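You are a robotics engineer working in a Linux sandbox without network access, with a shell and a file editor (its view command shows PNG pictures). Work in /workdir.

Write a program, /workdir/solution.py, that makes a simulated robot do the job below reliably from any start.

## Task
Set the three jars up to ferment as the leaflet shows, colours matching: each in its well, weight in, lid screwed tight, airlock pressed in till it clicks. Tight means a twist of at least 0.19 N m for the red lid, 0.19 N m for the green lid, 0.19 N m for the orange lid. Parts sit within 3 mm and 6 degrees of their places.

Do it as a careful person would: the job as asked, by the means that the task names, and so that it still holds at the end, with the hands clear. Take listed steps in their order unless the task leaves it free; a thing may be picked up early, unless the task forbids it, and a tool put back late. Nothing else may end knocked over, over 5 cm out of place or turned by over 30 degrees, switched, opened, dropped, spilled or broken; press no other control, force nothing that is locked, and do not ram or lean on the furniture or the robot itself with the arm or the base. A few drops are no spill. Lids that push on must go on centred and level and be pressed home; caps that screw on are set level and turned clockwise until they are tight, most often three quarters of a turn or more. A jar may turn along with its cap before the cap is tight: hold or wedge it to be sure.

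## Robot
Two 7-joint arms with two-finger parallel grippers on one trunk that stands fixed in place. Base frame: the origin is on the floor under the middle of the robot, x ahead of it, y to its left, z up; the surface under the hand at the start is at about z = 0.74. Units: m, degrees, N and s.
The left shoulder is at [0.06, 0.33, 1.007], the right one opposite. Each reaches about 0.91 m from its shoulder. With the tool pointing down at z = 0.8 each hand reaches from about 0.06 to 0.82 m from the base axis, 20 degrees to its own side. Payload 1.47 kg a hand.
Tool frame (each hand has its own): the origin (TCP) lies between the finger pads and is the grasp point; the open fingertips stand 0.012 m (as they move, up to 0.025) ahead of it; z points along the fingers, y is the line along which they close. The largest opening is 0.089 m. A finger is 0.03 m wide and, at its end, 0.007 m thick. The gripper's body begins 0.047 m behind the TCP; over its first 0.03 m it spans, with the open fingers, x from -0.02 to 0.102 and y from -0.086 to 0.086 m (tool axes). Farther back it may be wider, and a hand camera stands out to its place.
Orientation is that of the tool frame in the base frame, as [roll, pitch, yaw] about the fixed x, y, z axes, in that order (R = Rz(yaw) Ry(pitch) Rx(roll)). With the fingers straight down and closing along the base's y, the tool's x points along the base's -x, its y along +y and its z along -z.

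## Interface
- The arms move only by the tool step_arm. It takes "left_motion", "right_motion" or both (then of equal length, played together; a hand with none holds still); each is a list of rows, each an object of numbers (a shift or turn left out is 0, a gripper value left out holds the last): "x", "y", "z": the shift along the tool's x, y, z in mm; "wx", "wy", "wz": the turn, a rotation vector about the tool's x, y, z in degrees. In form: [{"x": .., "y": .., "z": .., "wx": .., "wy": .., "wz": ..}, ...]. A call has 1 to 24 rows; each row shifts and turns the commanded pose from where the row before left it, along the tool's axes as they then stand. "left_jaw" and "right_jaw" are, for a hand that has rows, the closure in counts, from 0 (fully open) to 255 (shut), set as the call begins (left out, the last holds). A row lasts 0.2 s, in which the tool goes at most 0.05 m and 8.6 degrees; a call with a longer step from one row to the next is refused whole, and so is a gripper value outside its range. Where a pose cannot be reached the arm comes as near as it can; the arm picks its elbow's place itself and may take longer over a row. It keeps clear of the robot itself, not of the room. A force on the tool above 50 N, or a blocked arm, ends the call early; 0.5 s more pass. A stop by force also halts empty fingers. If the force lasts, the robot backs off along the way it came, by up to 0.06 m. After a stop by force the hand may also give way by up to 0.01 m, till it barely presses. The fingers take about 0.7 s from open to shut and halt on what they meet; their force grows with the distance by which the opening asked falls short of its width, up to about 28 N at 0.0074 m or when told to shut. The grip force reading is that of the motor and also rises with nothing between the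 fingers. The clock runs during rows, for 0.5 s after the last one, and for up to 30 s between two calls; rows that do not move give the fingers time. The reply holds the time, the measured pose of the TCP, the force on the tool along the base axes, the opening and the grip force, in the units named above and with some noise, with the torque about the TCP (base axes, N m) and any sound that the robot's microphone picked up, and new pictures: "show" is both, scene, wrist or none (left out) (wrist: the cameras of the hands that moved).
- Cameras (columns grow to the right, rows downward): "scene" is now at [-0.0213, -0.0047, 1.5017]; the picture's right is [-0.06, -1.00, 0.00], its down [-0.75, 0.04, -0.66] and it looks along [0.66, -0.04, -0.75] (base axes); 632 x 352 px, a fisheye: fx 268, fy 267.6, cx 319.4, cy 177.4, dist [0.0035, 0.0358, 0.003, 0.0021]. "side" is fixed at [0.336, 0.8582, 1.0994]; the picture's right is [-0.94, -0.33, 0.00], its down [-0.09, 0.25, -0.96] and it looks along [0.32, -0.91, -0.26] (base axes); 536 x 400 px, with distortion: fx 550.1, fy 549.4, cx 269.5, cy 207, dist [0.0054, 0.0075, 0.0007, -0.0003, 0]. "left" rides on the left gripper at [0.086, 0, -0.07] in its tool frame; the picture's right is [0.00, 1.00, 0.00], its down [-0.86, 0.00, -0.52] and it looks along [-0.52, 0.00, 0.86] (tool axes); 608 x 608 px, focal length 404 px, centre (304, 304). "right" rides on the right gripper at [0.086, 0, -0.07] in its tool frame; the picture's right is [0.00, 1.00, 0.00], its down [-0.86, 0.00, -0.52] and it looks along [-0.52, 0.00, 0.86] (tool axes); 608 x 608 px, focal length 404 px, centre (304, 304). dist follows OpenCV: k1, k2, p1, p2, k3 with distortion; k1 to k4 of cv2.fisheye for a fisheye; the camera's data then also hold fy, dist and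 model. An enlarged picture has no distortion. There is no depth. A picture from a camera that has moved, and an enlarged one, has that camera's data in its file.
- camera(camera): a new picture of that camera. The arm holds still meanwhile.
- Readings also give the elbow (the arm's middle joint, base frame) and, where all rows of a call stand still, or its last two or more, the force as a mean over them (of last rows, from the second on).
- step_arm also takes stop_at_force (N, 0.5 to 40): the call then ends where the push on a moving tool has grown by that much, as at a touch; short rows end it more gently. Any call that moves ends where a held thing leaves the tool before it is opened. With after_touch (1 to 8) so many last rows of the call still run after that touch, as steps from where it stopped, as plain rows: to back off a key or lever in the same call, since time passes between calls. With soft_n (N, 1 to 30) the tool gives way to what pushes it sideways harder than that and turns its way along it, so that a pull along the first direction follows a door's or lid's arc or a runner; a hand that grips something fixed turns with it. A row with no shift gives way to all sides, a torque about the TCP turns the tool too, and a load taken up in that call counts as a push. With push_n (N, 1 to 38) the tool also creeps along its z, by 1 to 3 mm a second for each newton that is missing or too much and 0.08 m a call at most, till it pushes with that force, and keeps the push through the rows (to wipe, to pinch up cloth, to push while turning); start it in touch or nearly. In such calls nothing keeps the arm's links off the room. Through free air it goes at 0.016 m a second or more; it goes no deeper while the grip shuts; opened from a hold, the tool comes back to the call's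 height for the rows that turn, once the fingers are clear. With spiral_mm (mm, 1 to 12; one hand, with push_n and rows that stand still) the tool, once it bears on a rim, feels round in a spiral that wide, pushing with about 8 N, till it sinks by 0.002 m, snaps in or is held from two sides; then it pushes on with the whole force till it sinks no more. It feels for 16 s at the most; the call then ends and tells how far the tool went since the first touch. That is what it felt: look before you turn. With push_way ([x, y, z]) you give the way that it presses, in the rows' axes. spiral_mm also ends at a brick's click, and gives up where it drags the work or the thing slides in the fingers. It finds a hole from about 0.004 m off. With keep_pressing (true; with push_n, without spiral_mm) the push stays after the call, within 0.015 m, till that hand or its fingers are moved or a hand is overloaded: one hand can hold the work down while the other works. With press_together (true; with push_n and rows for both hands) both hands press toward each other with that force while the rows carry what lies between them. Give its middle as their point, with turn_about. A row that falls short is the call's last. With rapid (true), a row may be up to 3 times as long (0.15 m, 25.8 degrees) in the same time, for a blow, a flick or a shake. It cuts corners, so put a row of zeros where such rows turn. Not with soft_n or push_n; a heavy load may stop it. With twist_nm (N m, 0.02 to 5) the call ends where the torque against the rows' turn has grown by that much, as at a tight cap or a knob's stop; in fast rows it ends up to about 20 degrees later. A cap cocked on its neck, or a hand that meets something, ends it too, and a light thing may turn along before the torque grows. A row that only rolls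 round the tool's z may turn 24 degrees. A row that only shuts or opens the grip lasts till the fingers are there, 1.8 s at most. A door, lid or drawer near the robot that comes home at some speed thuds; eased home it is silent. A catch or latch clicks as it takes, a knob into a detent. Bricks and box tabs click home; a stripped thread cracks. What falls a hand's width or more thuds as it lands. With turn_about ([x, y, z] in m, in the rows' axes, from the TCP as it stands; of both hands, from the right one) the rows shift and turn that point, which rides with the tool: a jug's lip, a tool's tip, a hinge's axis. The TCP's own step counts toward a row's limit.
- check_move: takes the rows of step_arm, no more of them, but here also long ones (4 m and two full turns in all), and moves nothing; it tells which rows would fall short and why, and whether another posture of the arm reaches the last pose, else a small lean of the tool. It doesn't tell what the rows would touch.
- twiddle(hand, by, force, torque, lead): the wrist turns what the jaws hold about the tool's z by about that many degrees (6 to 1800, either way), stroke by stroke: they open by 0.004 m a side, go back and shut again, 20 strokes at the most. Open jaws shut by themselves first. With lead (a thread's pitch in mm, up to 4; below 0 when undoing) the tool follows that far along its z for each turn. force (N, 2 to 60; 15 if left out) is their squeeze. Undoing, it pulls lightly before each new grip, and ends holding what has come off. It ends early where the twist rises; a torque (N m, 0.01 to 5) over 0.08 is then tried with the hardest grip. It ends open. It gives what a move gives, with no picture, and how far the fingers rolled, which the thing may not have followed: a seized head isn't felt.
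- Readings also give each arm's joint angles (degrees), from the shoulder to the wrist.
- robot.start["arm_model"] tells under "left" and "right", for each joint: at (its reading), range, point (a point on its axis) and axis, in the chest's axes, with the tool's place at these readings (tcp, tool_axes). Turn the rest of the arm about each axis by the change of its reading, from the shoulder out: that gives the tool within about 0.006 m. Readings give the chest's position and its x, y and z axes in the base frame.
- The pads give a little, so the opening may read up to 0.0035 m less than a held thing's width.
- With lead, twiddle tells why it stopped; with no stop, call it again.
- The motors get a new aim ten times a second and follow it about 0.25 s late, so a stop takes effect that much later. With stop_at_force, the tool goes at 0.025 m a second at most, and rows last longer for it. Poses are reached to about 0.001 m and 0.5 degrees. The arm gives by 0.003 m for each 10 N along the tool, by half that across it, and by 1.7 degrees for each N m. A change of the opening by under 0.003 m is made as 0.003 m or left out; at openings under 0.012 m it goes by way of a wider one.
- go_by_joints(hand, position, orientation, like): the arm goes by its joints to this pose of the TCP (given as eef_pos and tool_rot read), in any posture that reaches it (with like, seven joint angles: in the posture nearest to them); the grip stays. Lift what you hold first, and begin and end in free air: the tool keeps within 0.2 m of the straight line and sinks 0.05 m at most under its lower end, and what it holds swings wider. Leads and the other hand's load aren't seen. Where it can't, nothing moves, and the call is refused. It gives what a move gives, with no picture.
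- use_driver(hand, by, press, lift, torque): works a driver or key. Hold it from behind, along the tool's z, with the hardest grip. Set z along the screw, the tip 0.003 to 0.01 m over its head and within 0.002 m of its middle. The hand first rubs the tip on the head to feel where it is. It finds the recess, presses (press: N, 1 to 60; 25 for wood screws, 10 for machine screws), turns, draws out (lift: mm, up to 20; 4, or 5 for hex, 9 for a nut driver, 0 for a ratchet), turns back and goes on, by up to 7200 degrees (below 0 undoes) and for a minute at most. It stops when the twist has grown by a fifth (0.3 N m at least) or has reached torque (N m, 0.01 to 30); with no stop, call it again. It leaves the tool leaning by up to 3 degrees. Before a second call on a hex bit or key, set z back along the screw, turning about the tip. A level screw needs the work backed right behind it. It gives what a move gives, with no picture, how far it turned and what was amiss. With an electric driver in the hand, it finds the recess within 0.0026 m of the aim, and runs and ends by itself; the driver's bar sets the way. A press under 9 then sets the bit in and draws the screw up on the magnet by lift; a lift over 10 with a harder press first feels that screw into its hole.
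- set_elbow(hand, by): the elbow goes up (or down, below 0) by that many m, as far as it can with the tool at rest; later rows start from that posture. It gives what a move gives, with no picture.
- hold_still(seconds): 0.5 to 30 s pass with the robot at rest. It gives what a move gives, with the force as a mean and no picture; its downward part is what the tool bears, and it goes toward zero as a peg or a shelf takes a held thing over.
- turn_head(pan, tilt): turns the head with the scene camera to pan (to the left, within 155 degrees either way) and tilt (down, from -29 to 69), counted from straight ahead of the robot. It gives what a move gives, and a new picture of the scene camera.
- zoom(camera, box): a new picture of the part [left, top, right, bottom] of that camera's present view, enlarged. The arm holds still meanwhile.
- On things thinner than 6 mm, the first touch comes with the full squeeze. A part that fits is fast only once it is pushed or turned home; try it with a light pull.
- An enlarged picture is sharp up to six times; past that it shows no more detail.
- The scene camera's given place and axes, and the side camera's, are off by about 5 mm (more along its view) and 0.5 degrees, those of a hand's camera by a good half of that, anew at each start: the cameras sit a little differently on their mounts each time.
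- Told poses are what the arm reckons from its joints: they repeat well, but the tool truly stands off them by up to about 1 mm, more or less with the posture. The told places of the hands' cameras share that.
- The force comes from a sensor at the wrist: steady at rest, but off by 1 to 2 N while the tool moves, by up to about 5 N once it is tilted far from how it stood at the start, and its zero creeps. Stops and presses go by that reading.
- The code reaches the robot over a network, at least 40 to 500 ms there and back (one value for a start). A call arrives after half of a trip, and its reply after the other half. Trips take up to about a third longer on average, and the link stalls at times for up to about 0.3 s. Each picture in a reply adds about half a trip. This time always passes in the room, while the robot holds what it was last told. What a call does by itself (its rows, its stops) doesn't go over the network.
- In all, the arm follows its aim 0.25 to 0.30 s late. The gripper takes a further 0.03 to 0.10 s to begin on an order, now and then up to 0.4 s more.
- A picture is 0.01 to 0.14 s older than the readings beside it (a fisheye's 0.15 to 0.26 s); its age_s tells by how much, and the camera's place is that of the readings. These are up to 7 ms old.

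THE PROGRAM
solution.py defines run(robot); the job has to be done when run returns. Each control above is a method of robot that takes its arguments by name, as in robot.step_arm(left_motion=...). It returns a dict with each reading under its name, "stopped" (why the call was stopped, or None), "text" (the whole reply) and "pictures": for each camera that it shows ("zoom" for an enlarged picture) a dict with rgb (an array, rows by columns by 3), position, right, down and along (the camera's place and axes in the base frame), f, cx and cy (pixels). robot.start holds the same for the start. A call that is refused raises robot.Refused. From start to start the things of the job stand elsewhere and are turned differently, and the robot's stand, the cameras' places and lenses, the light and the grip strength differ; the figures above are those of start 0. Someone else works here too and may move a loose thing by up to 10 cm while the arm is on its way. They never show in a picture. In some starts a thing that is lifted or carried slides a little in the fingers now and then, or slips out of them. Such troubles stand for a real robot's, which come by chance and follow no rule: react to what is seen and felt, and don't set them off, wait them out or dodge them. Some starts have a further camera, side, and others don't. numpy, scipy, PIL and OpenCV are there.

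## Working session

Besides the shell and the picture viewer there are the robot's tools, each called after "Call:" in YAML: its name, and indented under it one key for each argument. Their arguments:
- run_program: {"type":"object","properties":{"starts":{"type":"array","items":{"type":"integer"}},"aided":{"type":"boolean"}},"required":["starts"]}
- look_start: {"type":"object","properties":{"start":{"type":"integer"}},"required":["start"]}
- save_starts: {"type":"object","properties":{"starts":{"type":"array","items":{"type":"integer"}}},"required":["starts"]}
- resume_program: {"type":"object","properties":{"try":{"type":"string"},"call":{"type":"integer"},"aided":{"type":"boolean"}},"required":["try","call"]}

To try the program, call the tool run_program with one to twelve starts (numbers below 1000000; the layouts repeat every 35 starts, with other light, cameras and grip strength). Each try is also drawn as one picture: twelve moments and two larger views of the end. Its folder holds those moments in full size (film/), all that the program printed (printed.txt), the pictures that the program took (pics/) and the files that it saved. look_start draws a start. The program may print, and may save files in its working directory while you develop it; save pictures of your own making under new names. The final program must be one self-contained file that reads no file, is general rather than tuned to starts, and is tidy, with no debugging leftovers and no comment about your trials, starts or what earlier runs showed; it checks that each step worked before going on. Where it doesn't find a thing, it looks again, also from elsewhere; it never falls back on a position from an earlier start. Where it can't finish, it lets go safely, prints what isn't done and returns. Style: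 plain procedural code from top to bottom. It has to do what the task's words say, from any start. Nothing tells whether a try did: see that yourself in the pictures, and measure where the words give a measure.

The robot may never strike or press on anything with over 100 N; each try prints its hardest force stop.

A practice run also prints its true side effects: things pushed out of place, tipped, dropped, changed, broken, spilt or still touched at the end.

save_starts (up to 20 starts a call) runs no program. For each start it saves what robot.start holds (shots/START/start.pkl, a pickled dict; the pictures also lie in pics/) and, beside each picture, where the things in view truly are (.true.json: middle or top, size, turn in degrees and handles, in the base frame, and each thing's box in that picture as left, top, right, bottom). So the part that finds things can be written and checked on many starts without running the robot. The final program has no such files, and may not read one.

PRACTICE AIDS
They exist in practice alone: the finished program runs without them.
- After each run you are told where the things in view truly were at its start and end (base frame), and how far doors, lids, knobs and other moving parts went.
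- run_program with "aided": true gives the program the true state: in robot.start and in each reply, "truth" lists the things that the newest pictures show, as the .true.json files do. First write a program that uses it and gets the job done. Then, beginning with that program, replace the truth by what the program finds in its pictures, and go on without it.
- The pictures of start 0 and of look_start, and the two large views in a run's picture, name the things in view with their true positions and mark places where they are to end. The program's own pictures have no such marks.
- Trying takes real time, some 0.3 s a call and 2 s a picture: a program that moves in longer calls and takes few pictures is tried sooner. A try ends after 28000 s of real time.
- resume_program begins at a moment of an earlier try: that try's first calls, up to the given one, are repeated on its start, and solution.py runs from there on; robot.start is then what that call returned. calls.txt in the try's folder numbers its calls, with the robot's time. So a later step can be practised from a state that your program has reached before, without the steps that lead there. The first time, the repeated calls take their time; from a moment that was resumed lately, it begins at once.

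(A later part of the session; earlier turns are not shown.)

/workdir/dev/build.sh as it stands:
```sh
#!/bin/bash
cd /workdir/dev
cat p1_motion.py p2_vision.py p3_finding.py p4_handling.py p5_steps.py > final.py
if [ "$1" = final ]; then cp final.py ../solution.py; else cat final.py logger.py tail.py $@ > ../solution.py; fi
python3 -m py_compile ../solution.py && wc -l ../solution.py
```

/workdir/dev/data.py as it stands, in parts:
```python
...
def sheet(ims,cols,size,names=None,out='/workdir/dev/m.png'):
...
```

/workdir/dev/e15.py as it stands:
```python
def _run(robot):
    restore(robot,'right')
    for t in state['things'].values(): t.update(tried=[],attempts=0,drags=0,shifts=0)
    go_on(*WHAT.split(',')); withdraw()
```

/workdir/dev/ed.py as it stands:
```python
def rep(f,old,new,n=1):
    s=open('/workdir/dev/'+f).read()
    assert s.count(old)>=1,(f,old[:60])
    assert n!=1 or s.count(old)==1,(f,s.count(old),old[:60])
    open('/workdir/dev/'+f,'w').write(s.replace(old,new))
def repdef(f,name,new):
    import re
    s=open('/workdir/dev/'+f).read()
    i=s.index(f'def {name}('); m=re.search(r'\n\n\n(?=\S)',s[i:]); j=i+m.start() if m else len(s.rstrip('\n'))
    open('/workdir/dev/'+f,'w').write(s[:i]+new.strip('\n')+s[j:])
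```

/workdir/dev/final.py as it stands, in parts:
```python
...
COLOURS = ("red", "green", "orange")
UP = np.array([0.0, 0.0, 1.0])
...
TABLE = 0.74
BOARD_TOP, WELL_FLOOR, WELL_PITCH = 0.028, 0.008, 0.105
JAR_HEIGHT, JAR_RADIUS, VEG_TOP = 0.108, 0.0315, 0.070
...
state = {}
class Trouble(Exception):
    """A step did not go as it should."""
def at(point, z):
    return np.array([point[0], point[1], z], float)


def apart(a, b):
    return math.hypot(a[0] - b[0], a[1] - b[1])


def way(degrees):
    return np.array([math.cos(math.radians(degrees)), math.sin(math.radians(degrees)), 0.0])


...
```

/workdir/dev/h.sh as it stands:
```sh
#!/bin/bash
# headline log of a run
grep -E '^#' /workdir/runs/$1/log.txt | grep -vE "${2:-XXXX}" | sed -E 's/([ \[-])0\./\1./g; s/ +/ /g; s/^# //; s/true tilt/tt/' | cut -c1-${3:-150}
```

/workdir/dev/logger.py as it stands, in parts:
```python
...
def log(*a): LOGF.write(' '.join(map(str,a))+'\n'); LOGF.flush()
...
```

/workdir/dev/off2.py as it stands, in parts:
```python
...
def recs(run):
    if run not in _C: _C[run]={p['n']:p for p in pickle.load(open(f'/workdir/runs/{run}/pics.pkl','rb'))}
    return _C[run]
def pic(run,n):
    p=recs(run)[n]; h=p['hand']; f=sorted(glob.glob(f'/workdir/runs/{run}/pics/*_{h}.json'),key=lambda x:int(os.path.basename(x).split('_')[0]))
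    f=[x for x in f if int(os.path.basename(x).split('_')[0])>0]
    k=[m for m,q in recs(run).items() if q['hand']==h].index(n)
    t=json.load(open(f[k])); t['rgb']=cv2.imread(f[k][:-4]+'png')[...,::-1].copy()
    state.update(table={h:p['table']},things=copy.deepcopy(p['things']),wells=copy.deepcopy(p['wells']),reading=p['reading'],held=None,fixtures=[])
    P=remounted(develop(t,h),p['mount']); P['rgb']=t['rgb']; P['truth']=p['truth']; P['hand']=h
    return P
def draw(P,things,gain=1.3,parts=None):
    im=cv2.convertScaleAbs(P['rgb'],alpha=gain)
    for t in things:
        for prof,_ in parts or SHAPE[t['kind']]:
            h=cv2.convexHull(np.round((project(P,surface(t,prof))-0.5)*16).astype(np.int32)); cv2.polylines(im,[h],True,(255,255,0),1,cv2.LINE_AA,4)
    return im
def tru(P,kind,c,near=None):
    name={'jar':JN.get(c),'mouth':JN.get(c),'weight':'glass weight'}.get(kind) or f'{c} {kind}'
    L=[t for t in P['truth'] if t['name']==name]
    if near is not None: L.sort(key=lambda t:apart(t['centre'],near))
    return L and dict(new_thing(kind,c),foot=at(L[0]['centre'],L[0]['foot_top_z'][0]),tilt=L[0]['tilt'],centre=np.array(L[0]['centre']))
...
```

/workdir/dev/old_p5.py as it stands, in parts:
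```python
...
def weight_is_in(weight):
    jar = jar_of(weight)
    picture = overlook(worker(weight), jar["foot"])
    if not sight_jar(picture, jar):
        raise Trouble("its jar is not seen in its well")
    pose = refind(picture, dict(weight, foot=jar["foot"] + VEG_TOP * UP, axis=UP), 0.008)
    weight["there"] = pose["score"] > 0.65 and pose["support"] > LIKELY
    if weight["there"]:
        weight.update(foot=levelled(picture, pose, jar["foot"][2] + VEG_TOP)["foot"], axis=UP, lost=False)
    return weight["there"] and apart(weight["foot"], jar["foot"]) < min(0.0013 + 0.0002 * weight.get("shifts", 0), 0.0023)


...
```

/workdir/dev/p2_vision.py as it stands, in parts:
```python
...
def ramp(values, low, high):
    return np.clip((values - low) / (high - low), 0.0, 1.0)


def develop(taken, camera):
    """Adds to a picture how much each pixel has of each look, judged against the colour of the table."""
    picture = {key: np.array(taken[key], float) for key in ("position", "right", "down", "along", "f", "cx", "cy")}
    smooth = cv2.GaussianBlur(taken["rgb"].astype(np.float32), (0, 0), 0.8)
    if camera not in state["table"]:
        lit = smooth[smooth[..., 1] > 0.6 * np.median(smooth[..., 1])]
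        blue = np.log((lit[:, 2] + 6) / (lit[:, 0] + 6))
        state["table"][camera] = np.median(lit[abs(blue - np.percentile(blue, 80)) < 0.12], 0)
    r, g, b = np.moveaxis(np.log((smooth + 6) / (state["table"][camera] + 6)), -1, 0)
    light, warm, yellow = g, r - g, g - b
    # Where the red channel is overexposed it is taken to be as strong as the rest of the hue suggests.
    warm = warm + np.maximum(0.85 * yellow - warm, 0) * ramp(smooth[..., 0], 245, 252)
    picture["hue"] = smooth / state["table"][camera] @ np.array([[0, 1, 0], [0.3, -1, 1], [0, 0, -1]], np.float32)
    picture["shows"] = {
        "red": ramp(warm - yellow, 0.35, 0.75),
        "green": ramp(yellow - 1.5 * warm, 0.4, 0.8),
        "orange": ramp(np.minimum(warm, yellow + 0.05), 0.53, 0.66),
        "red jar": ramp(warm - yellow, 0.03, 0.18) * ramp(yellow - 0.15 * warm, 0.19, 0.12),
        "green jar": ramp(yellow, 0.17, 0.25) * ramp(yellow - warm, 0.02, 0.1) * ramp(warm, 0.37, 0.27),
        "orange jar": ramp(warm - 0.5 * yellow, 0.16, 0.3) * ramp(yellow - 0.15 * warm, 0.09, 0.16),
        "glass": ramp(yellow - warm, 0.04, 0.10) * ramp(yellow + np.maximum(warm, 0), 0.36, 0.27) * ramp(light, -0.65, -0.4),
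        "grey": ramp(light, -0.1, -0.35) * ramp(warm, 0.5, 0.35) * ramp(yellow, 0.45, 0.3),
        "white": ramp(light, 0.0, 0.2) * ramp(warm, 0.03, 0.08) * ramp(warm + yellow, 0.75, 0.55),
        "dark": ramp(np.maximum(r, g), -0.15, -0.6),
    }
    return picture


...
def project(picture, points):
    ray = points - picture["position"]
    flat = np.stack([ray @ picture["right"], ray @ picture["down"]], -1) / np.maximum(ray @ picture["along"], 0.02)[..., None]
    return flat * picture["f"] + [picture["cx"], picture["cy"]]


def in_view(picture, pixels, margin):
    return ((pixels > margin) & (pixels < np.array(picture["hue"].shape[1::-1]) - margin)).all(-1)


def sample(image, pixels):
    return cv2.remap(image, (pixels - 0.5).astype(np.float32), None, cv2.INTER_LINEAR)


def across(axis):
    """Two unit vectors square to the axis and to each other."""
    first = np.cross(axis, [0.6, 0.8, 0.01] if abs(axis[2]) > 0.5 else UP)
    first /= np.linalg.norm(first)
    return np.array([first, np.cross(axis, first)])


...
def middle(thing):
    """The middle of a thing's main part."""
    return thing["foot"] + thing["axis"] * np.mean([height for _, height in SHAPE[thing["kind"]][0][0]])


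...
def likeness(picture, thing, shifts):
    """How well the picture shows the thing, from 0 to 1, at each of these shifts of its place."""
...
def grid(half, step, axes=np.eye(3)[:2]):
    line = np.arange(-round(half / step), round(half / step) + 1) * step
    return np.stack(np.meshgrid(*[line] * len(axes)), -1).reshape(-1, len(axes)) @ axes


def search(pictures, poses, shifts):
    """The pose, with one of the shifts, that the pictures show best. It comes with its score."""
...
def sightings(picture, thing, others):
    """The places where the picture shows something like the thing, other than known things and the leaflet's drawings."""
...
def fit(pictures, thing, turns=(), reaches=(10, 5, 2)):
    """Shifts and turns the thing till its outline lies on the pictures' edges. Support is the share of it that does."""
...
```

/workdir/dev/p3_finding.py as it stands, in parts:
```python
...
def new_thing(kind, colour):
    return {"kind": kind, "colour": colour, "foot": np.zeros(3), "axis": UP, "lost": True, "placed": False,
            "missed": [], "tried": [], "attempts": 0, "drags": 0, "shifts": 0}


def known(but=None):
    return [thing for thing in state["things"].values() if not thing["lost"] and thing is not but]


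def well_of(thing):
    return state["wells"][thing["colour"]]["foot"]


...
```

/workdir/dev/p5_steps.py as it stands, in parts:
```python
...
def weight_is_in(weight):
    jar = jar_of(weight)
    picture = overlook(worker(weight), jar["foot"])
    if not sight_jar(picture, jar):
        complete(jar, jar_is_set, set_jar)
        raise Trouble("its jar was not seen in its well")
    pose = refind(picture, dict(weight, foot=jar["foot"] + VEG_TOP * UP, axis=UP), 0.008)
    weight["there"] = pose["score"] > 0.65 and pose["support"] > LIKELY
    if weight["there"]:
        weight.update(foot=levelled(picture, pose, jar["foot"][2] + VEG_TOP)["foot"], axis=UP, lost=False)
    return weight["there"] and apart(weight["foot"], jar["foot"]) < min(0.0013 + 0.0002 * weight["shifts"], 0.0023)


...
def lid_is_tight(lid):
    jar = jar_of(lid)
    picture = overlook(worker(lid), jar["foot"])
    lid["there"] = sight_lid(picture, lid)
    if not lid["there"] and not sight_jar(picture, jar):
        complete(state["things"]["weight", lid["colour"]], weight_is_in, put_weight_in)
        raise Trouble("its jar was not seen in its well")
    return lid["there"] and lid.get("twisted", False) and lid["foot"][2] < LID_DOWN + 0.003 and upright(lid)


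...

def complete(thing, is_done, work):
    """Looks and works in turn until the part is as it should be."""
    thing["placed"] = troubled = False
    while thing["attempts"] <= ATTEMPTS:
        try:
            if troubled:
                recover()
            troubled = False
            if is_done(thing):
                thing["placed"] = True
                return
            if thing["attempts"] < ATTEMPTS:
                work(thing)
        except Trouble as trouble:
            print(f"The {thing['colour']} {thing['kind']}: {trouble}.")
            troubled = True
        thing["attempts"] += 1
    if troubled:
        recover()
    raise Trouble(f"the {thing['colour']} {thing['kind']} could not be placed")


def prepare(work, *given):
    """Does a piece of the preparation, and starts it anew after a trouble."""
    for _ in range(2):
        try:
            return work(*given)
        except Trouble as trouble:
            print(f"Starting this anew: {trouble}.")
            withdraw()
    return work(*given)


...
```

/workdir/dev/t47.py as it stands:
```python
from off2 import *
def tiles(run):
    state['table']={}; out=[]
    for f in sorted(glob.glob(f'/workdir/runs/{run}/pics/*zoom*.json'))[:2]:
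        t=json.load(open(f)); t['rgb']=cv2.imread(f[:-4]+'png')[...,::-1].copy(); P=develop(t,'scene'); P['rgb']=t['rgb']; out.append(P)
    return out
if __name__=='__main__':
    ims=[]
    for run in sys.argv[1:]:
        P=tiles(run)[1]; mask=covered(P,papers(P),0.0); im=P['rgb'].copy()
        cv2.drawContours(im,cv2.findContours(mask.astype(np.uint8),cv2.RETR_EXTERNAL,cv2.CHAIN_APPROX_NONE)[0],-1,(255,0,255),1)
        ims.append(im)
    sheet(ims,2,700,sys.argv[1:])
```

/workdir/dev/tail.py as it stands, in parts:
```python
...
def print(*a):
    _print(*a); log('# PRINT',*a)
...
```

View /workdir/dev/m.png

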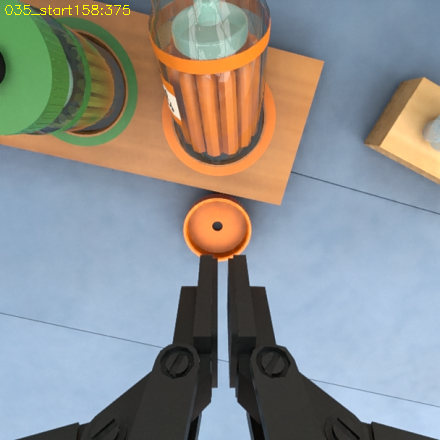

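Call:
resume_program:
  try: "035_start158"
  call: 374
  aided: true

```text
start 158: the program ran to its end; ended at 1323 s after 432 calls; force stops 0; side effects: none; picture: runs/040_start158/film.png
truly, at the start (base frame, m): jar board middle [0.695, -0.047, 0.754], turned -87.0 degrees; beet jar middle [0.825, 0.282, 0.794], turned -43.0 degrees; glass weight middle [0.445, 0.209, 0.751], turned -103.0 degrees; bean jar middle [0.675, 0.307, 0.794], turned -111.0 degrees; glass weight middle [0.521, 0.255, 0.751], turned -101.0 degrees; carrot jar middle [0.651, 0.205, 0.794], turned -97.0 degrees; glass weight middle [0.582, 0.092, 0.751], turned -75.0 degrees; red lid middle [0.613, -0.483, 0.75], turned -70.0 degrees; red airlock middle [0.725, -0.381, 0.793], turned -100.0 degrees; green lid middle [0.52, -0.345, 0.75], turned -70.0 degrees; green airlock middle [0.713, -0.45, 0.793], turned -100.0 degrees; orange lid middle [0.481, -0.147, 0.75], turned -113.0 degrees; orange airlock middle [0.737, -0.312, 0.793], turned -100.0 degrees; airlock stand middle [0.725, -0.381, 0.754], turned -100.0 degrees
truly, at the end (base frame, m): 
The orange jar: it is no longer there.
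The orange jar: the fingers did not close on it.
The orange jar: it is no longer there.
The orange jar: the fingers did not close on it.
The orange jar: it is nowhere to be seen.
The orange jar: the fingers did not close on it.
The orange jar: it is no longer there.
The orange jar: the fingers did not close on it.
The orange jar: it is nowhere to be seen.
The orange jar: the fingers did not close on it.
The orange jar: the fingers did not close on it.
The orange jar: it is nowhere to be seen.
The orange jar: the fingers did not close on it.
The orange jar: it is no longer there.
The orange weight: the orange jar could not be placed.
The orange weight: the orange jar could not be placed.
The orange weight: the orange jar could not be placed.
The orange weight: the orange jar could not be placed.
The orange weight: the orange jar could not be placed.
The orange weight: the orange jar could not be placed.
The orange weight: the orange jar could not be placed.
The orange weight: the orange jar could not be placed.
The orange weight: the orange jar could not be placed.
The orange weight: the orange jar could not be placed.
The orange weight: the orange jar could not be placed.
The orange weight: the orange jar could not be placed.
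The orange weight: the orange jar could not be placed.
The orange weight: the orange jar could not be placed.
The orange weight: the orange jar could not be placed.
The orange lid: the orange weight could not be placed.
The orange lid: the orange weight could not be placed.
The orange lid: the orange weight could not be placed.
The orange lid: the orange weight could not be placed.
The orange lid: the orange weight could not be placed.
The orange lid: the orange weight could not be placed.
The orange lid: the orange weight could not be placed.
The orange lid: the orange weight could not be placed.
The orange lid: the orange weight could not be placed.
The orange lid: the orange weight could not be placed.
The orange lid: the orange weight could not be placed.
The orange lid: the orange weight could not be placed.
The orange lid: the orange weight could not be placed.
The orange lid: the orange weight could not be placed.
The orange lid: the orange weight could not be placed.
CRASH Trouble('the orange lid could not be placed') [('run', 1536), ('_run', 1560), ('go_on', 1556), ('complete', 1407)]
calls 432 t 1323.0 real 661 cpu 101
```

```bash
cd /workdir/dev; ./h.sh 040_start158 'study' 170 | head -70
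```

```text
locate left True orange jar [ .6667 -.1599 .7715] tilt 90.0 sc .36 sup .63 
grip orange jar left off -132 lean -20 cost 176 RELAY
PRINT The orange jar: it is no longer there.
RECOVER
locate right True orange jar [ .6135 -.1739 .74 ] tilt .0 sc .44 sup .63 
grip orange jar left off 27 lean 29 cost 4 direct
PRINT The orange jar: the fingers did not close on it.
RECOVER
locate left True orange jar [ .6107 -.1801 .74 ] tilt .0 sc .41 sup .63 
grip orange jar left off 58 lean 29 cost 7 direct
PRINT The orange jar: it is no longer there.
RECOVER
locate left True orange jar [ .6108 -.1809 .74 ] tilt .0 sc .40 sup .63 
grip orange jar left off -2 lean 44 cost 60 direct
PRINT The orange jar: the fingers did not close on it.
RECOVER
locate left False orange jar [ .6108 -.1809 .74 ] tilt .0 sc .40 sup .63 
locate left False orange jar [ .5904 -.1643 .763 ] tilt 36.0 sc .36 sup .63 
locate left False orange jar [.6358 .0019 .763 ] tilt 36.0 sc .36 sup .63 
PRINT The orange jar: it is nowhere to be seen.
RECOVER
locate right True orange jar [ .6135 -.1738 .74 ] tilt .0 sc .45 sup .63 
grip orange jar left off 27 lean 29 cost 64 direct
PRINT The orange jar: the fingers did not close on it.
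RECOVER
locate left True orange jar [ .6116 -.1801 .74 ] tilt .0 sc .41 sup .63 
grip orange jar left off 58 lean 29 cost 67 direct
PRINT The orange jar: it is no longer there.
RECOVER
locate right True orange jar [ .6132 -.1738 .74 ] tilt .0 sc .45 sup .63 
grip orange jar right off 29 lean 29 cost 105 RELAY
PRINT The orange jar: the fingers did not close on it.
RECOVER
locate left False orange jar [ .6132 -.1738 .74 ] tilt .0 sc .45 sup .63 
locate left False orange jar [ .5891 -.1641 .763 ] tilt 36.0 sc .38 sup .63 
locate left False orange jar [.6368 .0027 .763 ] tilt 36.0 sc .36 sup .63 
PRINT The orange jar: it is nowhere to be seen.
RECOVER
locate right True orange jar [ .6136 -.1743 .74 ] tilt .0 sc .45 sup .63 
grip orange jar left off 27 lean 29 cost 124 direct
PRINT The orange jar: the fingers did not close on it.
RECOVER
locate left True orange jar [ .6105 -.18 .74 ] tilt .0 sc .41 sup .63 
grip orange jar left off -2 lean 44 cost 120 direct
PRINT The orange jar: the fingers did not close on it.
RECOVER
locate left False orange jar [ .6105 -.18 .74 ] tilt .0 sc .41 sup .63 
locate left False orange jar [ .5899 -.1642 .763 ] tilt 36.0 sc .38 sup .63 
locate left False orange jar [.636 .0016 .763 ] tilt 36.0 sc .36 sup .63 
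PRINT The orange jar: it is nowhere to be seen.
RECOVER
locate right True orange jar [ .6129 -.1735 .74 ] tilt .0 sc .46 sup .63 
grip orange jar left off 57 lean 24 cost 126 direct
PRINT The orange jar: the fingers did not close on it.
RECOVER
locate right True orange jar [ .6132 -.1734 .74 ] tilt .0 sc .45 sup .63 
grip orange jar right off 149 lean 24 cost 163 RELAY
PRINT The orange jar: it is no longer there.
RECOVER
PRINT The orange weight: the orange jar could not be placed.
RECOVER
PRINT The orange weight: the orange jar could not be placed.
RECOVER
PRINT The orange weight: the orange jar could not be placed.
RECOVER
PRINT The orange weight: the orange jar could not be placed.
RECOVER
PRINT The orange weight: the orange jar could not be placed.
RECOVER
PRINT The orange weight: the orange jar could not be placed.
```

```bash
cd /workdir/dev; cat > t48.py <<'E'
from off2 import *
ims=[]
def tilted(P,jar,kind):
    w=well_of(jar); poses=[]
    for tilt,heading in itertools.product((20,30,40),range(0,360,15)):
        axis=UP*math.cos(math.radians(tilt))+way(heading)*math.sin(math.radians(tilt))
        poses.append(dict(jar,kind=kind,axis=axis,foot=at(w,TABLE+WELL_FLOOR+JAR_RADIUS*math.sin(math.radians(tilt)))))
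    p=search([P],poses,grid(0.008,0.001))
    return fit([P],p,across(p['axis']))
for a in sys.argv[1:]:
    run,n,c=a.split(':'); P=pic(run,int(n)); jar=state['things']['jar',c]; T=tru(P,'jar',c); S=[]
    for kind in ('jar','mouth'):
        p=tilted(P,jar,kind); S.append(p)
        print(a,kind,'score %.2f sup %.2f tilt %.0f'%(p['score'],p['support'],math.degrees(math.acos(p['axis'][2]))),'as jar %.2f'%likeness(P,dict(p,kind='jar'),np.zeros((1,3)))[0],p['foot'],T and ((p['foot']+p['axis']*.054-T['centre'])*1e3,T['tilt']))
    ims.append(draw(P,S,1.1))
sheet(ims,min(3,len(ims)),500,sys.argv[1:])
E
grep PIC ../runs/040_start158/log.txt | head -6 | tr '\n' ' '; python3 t48.py 035_start158:375:orange 040_start158:$(grep PIC ../runs/040_start158/log.txt | sed -n 3p | awk '{print $2}'):orange 035_start155:$(grep -B3 'jar_is_set False orange' ../runs/035_start155/log.txt | grep PIC | awk '{print $2}'):orange
```

```text
  PIC 2 right   PIC 4 right   PIC 7 left   PIC 9 left   PIC 11 left   PIC 13 left 035_start158:375:orange jar score 0.35 sup 0.13 tilt 22 as jar 0.26 [ 0.7277 -0.1464  0.7601] (array([-11.794 , -18.6107,   3.158 ]), 42)
035_start158:375:orange mouth score 0.19 sup 0.00 tilt 20 as jar 0.33 [ 0.7004 -0.1597  0.7588] (array([ -9.6284, -25.9278,   2.517 ]), 42)
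040_start158:7:orange jar score 0.33 sup 0.00 tilt 58 as jar 0.00 [ 0.7796 -0.1556  0.7711] []
040_start158:7:orange mouth score 0.13 sup 0.17 tilt 31 as jar 0.22 [ 0.6938 -0.1527  0.7706] []
035_start155:29:orange jar score 0.24 sup 0.00 tilt 20 as jar 0.28 [ 0.7285 -0.162   0.7588] (array([  13.7566, -364.9702,   15.517 ]), 0)
035_start155:29:orange mouth score 0.09 sup 0.00 tilt 20 as jar 0.20 [ 0.7235 -0.146   0.7588] (array([  12.5817, -319.9159,   15.517 ]), 0)
```

View /workdir/dev/m.png

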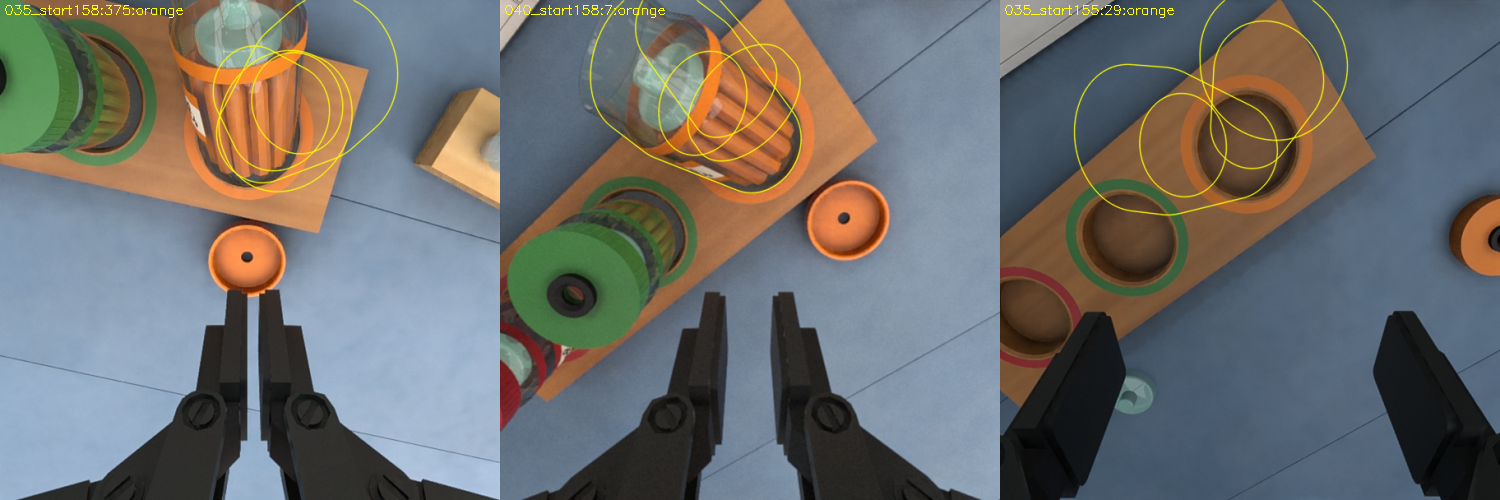

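```bash
cd /workdir/dev; cat > t49.py <<'E'
from off2 import *
ims=[]
for a in sys.argv[1:]:
    run,n=a.split(':'); P=pic(run,int(n)); s=cv2.GaussianBlur(P['rgb'].astype(np.float32),(0,0),0.8)
    r,g,b=np.moveaxis(np.log((s+6)/(state['table'][P['hand']]+6)),-1,0); warm,yellow=r-g,g-b
    v=cv2.applyColorMap((ramp(warm,0.2,1.0)*255).astype(np.uint8),cv2.COLORMAP_TURBO)[...,::-1]
    ims.append(np.ascontiguousarray(v))
sheet(ims,3,440,sys.argv[1:])
E
python3 t49.py 035_start158:375 040_start158:7 026_start43:37 026_start35:41 027_start53:40 026_start43:35
```

```text
(no output)
```

View /workdir/dev/m.png

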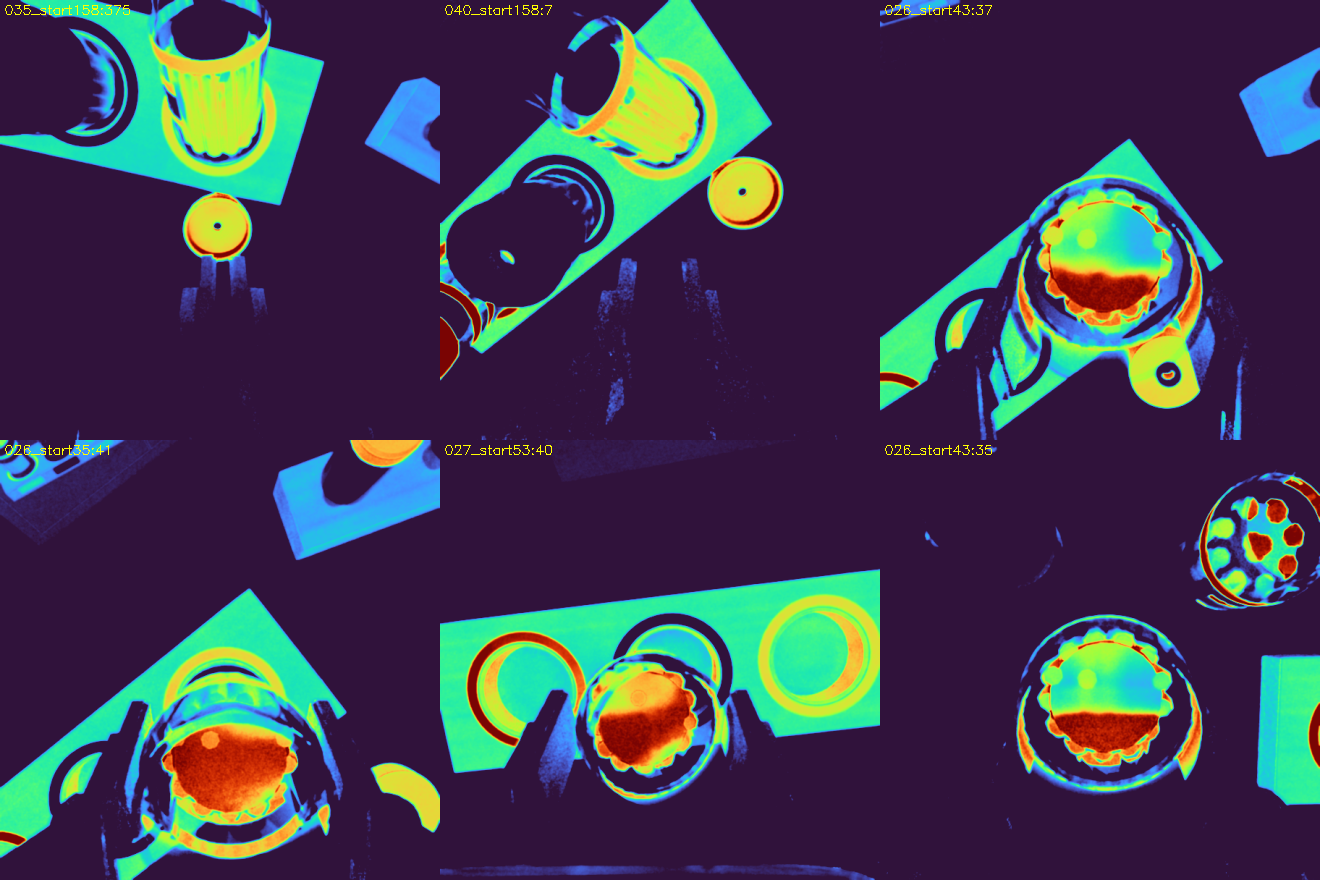

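```bash
cd /workdir/dev; cat > t50.py <<'E'
from off2 import *
# spread of the wood's hue: first picture's estimate against the board's true pixels in later pictures
for run in sys.argv[1:]:
    R=recs(run); first={}; out=collections.defaultdict(list)
    for n in list(R)[:60:2]:
        P=pic(run,n); h=P['hand']; s=cv2.GaussianBlur(P['rgb'].astype(np.float32),(0,0),0.8)
        r,g,b=np.moveaxis(np.log((s+6)/(state['table'][h]+6)),-1,0); W=np.dstack([r-g,g-b])
        if h not in first: first[h]=np.median(W[P['shows']['orange jar']>0.5],0)
        w=[state['wells'][c]['foot'] for c in COLOURS]; al=(w[2]-w[0])/0.21
        pts=np.array([w[1]+a*al+t*np.cross(al,UP) for a in (-.16,-.0525,.0525,.16) for t in (-.04,.04)]); px=project(P,pts); ok=in_view(P,px,5)
        if ok.any():
            v=sample(W,px[ok][None])[0]; v=v[abs(v-first[h]).max(1)<0.15]; out[h]+=list(v-first[h])
    print(run,*[f'{h} {first[h].round(2)} dev {np.percentile(out[h],[5,50,95],axis=0).T.round(2).tolist()}' for h in first])
E
python3 t50.py 035_start158 035_start155 035_start141 035_start146 026_start43 027_start50 031_start80
```

```text
035_start158 right [0.51 0.51] dev [[-0.06, -0.04, -0.01], [-0.07, 0.01, 0.08]] left [0.52 0.47] dev [[-0.05, -0.02, 0.0], [-0.01, 0.07, 0.12]]
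035_start155 right [0.52 0.55] dev [[-0.05, -0.02, 0.0], [-0.08, -0.01, 0.01]] left [0.52 0.51] dev [[-0.03, -0.01, 0.03], [-0.06, -0.01, 0.07]]
035_start141 right [0.51 0.52] dev [[-0.05, -0.02, 0.01], [-0.09, -0.03, 0.05]] left [0.52 0.51] dev [[-0.03, -0.0, 0.02], [-0.05, 0.02, 0.07]]
035_start146 right [0.52 0.52] dev [[-0.07, -0.04, -0.01], [-0.08, -0.02, 0.04]] left [0.51 0.5 ] dev [[-0.03, -0.01, 0.02], [-0.04, 0.03, 0.07]]
026_start43 right [0.5  0.49] dev [[-0.05, -0.01, 0.02], [-0.08, 0.01, 0.04]] left [0.5  0.48] dev [[-0.03, 0.0, 0.03], [-0.05, 0.02, 0.07]]
027_start50 right [0.5  0.52] dev [[-0.07, -0.02, -0.0], [-0.14, -0.01, 0.04]] left [0.49 0.48] dev [[-0.04, -0.01, 0.02], [-0.05, 0.01, 0.07]]
031_start80 right [0.51 0.54] dev [[-0.05, -0.01, 0.01], [-0.11, -0.03, 0.03]] left [0.51 0.52] dev [[-0.03, 0.0, 0.03], [-0.06, 0.02, 0.07]]
```

```bash
cd /workdir/dev; python3 reg.py 1 027 021 | grep -E 'jar' ; cp p2_vision.py old_p2.py; python3 - <<'E'
from ed import *
rep('p2_vision.py','''    picture["shows"] = {''','''    wood = ramp(abs(warm - 0.48), 0.11, 0.07) * ramp(yellow, 0.33, 0.42)
    picture["shows"] = {''')
rep('p2_vision.py','''* ramp(yellow - 0.15 * warm, 0.09, 0.16),''','''* ramp(yellow - 0.15 * warm, 0.09, 0.16) * (1 - wood),''')
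E
python3 reg.py 1 027 021 | grep -E 'jar'; python3 t40.py 400 jar; python3 t41.py -v | cut -c1-220;  python3 t48.py 035_start158:375:orange 040_start158:7:orange 035_start155:29:orange | grep ' jar score'
```

```text
loose jar green        x1.0 n 18 score 0.70 med 0.77 sup 0.44 med 0.57 027_start12:58
loose jar orange       x1.0 n 18 score 0.72 med 0.78 sup 0.53 med 0.61 021_start46:27
loose jar red          x1.0 n 18 score 0.65 med 0.75 sup 0.51 med 0.72 027_start12:89
loose jar green        x1.0 n 18 score 0.70 med 0.77 sup 0.44 med 0.57 027_start12:58
loose jar orange       x1.0 n 18 score 0.69 med 0.76 sup 0.50 med 0.60 027_start50:31
loose jar red          x1.0 n 18 score 0.65 med 0.75 sup 0.51 med 0.72 027_start12:89
115 0.42943455447321355
  ok  026_start43 35 orange SLID [err [-0.5 -0.1  0.3] t -1 sc 0.66 su 0.50 sh 22.4 tu 0] stay 0.28 0.00 
  BAD 026_start43 37 orange SLID [err [-18.5  13.1   0.6] t -1 sc 0.80 su 0.58 sh 0.0 tu 0] stay 0.19 0.00 | closest [err [ 2.5 -2.9  2.8] t -1 sc 0.43 su 0.00 sh 26.5 tu 0]
  BAD 026_start43 45 orange SLID [err [-17.9  12.6  -0.5] t -1 sc 0.80 su 0.58 sh 0.0 tu 0] stay 0.15 0.00 | closest [err [ 0.5 -0.6 -4.4] t -1 sc 0.49 su 0.27 sh 23.0 tu 0]
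  BAD 026_start43 72 orange SLID [err [-18.7  12.9   0.4] t -1 sc 0.80 su 0.58 sh 0.0 tu 0] stay 0.17 0.00 | closest [err [-0.8 -0.7 -4.2] t -1 sc 0.46 su 0.20 sh 22.9 tu 0]
  BAD 026_start43 113 orange SLID [err [-17.6  13.4   0.1] t 0 sc 0.80 su 0.58 sh 0.0 tu 0] stay 0.15 0.00 | closest [err [ 0.3 -0.4 -3.3] t 0 sc 0.47 su 0.27 sh 22.9 tu 0]
  BAD 027_start35 42 orange SLID [err [ 1.8 -1.3  2.8] t 4 sc 0.77 su 0.59 sh 0.0 tu 0] stay 0.50 0.26 | closest [err [-2.2  0.6 -4.2] t 7 sc 0.50 su 0.27 sh 7.8 tu 2]
  BAD 027_start53 40 orange SLID [err [ 0.3 -5.9 25.2] t -16 sc 0.74 su 0.59 sh 0.0 tu 0] stay 0.39 0.17 | closest [err [ 8.  -7.   8.8] t 2 sc 0.41 su 0.18 sh 20.4 tu 18]
  BAD 031_start80 44 orange SLID [err [ 2.  -6.9 25.5] t -15 sc 0.80 su 0.78 sh 0.0 tu 0] stay 0.37 0.09 | closest [err [-4.1 -4.3 -1.1] t 4 sc 0.62 su 0.28 sh 28.5 tu 19]
  ok  034_start76 66 green SLID [err [-0.4  0.5 -0.7] t 0 sc 0.65 su 0.52 sh 7.3 tu 0] stay 0.63 0.22 
  BAD 034_start79 39 orange  [err [3.  0.4 2.3] t 6 sc 0.56 su 0.51 sh 5.4 tu 6] stay 0.59 0.40 | closest [err [ 0.5  0.4 -0.7] t 0 sc 0.59 su 0.36 sh 1.0 tu 0]
jar 115 bad 8 false 1 median abs [0.6 0.5 0.6 0.2] 95% [1.9 3.6 1.6 1. ]
035_start158:375:orange jar score 0.40 sup 0.00 tilt 104 as jar 0.00 [ 0.7327 -0.2356  0.9499] (array([-22.2896, -49.071 , 129.6064]), 42)
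040_start158:7:orange jar score 0.41 sup 0.12 tilt 47 as jar 0.18 [ 0.6577 -0.182   0.7943] []
035_start155:29:orange jar score 0.07 sup 0.00 tilt 20 as jar 0.06 [ 0.7285 -0.161   0.7588] (array([  20.5168, -357.21  ,   15.517 ]), 0)
```

```bash
cd /workdir/dev; cat > t51.py <<'E'
from off2 import *
ims=[]
for a in sys.argv[1:]:
    run,n,kind,c=a.split(':'); P=pic(run,int(n)); t=state['things'][kind,c]; t['missed']=[]; T=tru(P,kind,c)
    S=sorted(sightings(P,t,known(t)),key=lambda p:-p['score'])[:3]
    for p in S: print(a,'score %.2f tilt %.0f'%(p['score'],math.degrees(math.acos(p['axis'][2]))),p['foot'],T and ((p['foot']+p['axis']*.054-T['centre'])*1e3,T['tilt']))
    ims.append(draw(P,S[:1],1.1))
sheet(ims,min(3,len(ims)),440,sys.argv[1:])
E
python3 t51.py 035_start158:375:jar:orange 040_start158:{7,9,11,13}:jar:orange
```

```text
035_start158:375:jar:orange score 0.53 tilt 0 [ 0.6183 -0.1731  0.74  ] (array([-107.7157,  -30.1167,  -13.    ]), 42)
035_start158:375:jar:orange score 0.41 tilt 36 [ 0.6012 -0.1818  0.763 ] (array([-94.9634, -27.9638,  -0.3131]), 42)
035_start158:375:jar:orange score 0.41 tilt 90 [ 0.6219 -0.1431  0.7715] (array([-113.4626,  -53.2711,  -35.5   ]), 42)
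040_start158:7:jar:orange score 0.54 tilt 0 [ 0.6189 -0.1736  0.74  ] []
040_start158:7:jar:orange score 0.45 tilt 90 [ 0.6342 -0.2023  0.7715] []
040_start158:7:jar:orange score 0.42 tilt 36 [ 0.603  -0.1808  0.763 ] []
040_start158:9:jar:orange score 0.49 tilt 0 [ 0.6178 -0.1758  0.74  ] []
040_start158:9:jar:orange score 0.43 tilt 36 [ 0.6041 -0.1751  0.763 ] []
040_start158:9:jar:orange score 0.42 tilt 90 [ 0.6347 -0.2022  0.7715] []
040_start158:11:jar:orange score 0.52 tilt 0 [ 0.6191 -0.175   0.74  ] []
040_start158:11:jar:orange score 0.43 tilt 36 [ 0.6027 -0.1755  0.763 ] []
040_start158:11:jar:orange score 0.43 tilt 90 [ 0.6265 -0.2146  0.7715] []
040_start158:13:jar:orange score 0.57 tilt 0 [ 0.6159 -0.1914  0.74  ] []
040_start158:13:jar:orange score 0.47 tilt 0 [ 0.7071 -0.1645  0.74  ] []
040_start158:13:jar:orange score 0.44 tilt 36 [ 0.6105 -0.1594  0.763 ] []
```

View /workdir/dev/m.png

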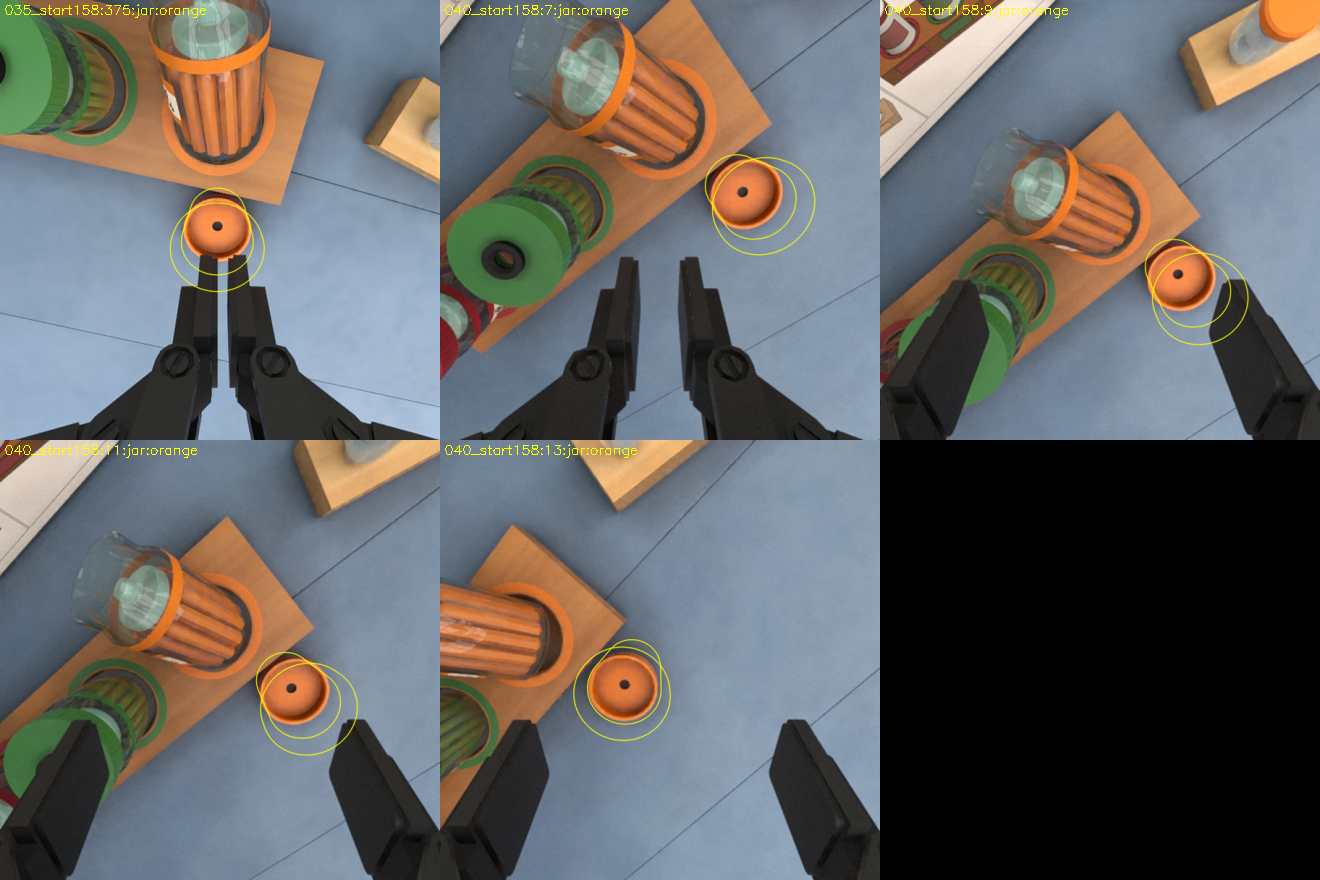

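```bash
cd /workdir/dev; python3 - <<'E'
from ed import *
rep('p3_finding.py','"attempts": 0, ','')
rep('p5_steps.py','''        complete(jar, jar_is_set, set_jar)
        raise Trouble("its jar was not seen in its well")''','''        raise Trouble("its jar is not seen in its well")''')
rep('p5_steps.py','''        complete(state["things"]["weight", lid["colour"]], weight_is_in, put_weight_in)
        raise Trouble("its jar was not seen in its well")''','''        raise Trouble("its jar is not seen in its well")''')
s=open('old_p5.py').read(); i=s.index('def complete('); j=s.index('def prepare(')
repdef('p5_steps.py','complete',s[i:j])
rep('e15.py','attempts=0,','')
E
cat > t52.py <<'E'
from off2 import *
from t47 import tiles
from multiprocessing import Pool
cv2.setNumThreads(1)
def one(run):
    out=[]; R=recs(run); ns=list(R)
    P=pic(run,ns[9]); W=state['wells']; TH=state['things']
    for n in (ns[0],ns[2],ns[6]):
        P=pic(run,n)
        for c in COLOURS:
            t=state['things']['jar',c]
            S=[p['score'] for p in sightings(P,t,known()) if any(apart(middle(p),w['foot'])<0.09 for w in W.values())]
            out.append(('hand',c,max(S,default=0)))
    truth=recs(run)[ns[9]]['truth']
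    for k,P in enumerate(tiles(run)):
        for c in COLOURS:
            t=TH['jar',c]; S=sightings(P,t,[x for x in TH.values() if x['kind']!='jar' and not x['lost']])
            out.append(('head false',c,max([p['score'] for p in S if apart(p['foot'],t['foot'])>0.05],default=0)))
            if k==0: out.append(('head true',c,max([p['score'] for p in S if apart(p['foot'],t['foot'])<0.05],default=0)))
            if k==0 and S: b=max(S,key=lambda p:p['score']); out.append(('head best tilt',c,math.degrees(math.acos(b['axis'][2]))))
    return out
if __name__=='__main__':
    runs=[r for r in sorted(os.listdir('/workdir/runs')) if r[:3] in ('035','027')]
    with Pool(2) as p: O=sum(p.map(one,runs),[])
    for k in sorted({o[:2] for o in O}): v=np.sort([o[2] for o in O if o[:2]==k]); print(k,v[:3].round(2),np.median(v).round(2),v[-3:].round(2))
E
time python3 t52.py
```

```text
('hand', 'green') [0 0 0] 0.0 [0 0 0]
('hand', 'orange') [0 0 0] 0.0 [0 0 0]
('hand', 'red') [0 0 0] 0.0 [0 0 0]
('head best tilt', 'green') [0. 0. 0.] 0.0 [0. 0. 0.]
('head best tilt', 'orange') [0. 0. 0.] 0.0 [0. 0. 0.]
('head best tilt', 'red') [0. 0. 0.] 0.0 [0. 0. 0.]
('head false', 'green') [0. 0. 0.] 0.0 [0.   0.56 0.67]
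('head false', 'orange') [0. 0. 0.] 0.38 [0.51 0.51 0.57]
('head false', 'red') [0. 0. 0.] 0.0 [0.46 0.46 0.48]
('head true', 'green') [0.71 0.72 0.73] 0.76 [0.79 0.79 0.8 ]
('head true', 'orange') [0.61 0.63 0.65] 0.67 [0.7  0.7  0.71]
('head true', 'red') [0.55 0.55 0.56] 0.68 [0.71 0.71 0.72]
real	2m5.741s
user	3m47.998s
sys	0m0.592s
```

```bash
cd /workdir/dev; ./build.sh
```

```text
1538 ../solution.py
```

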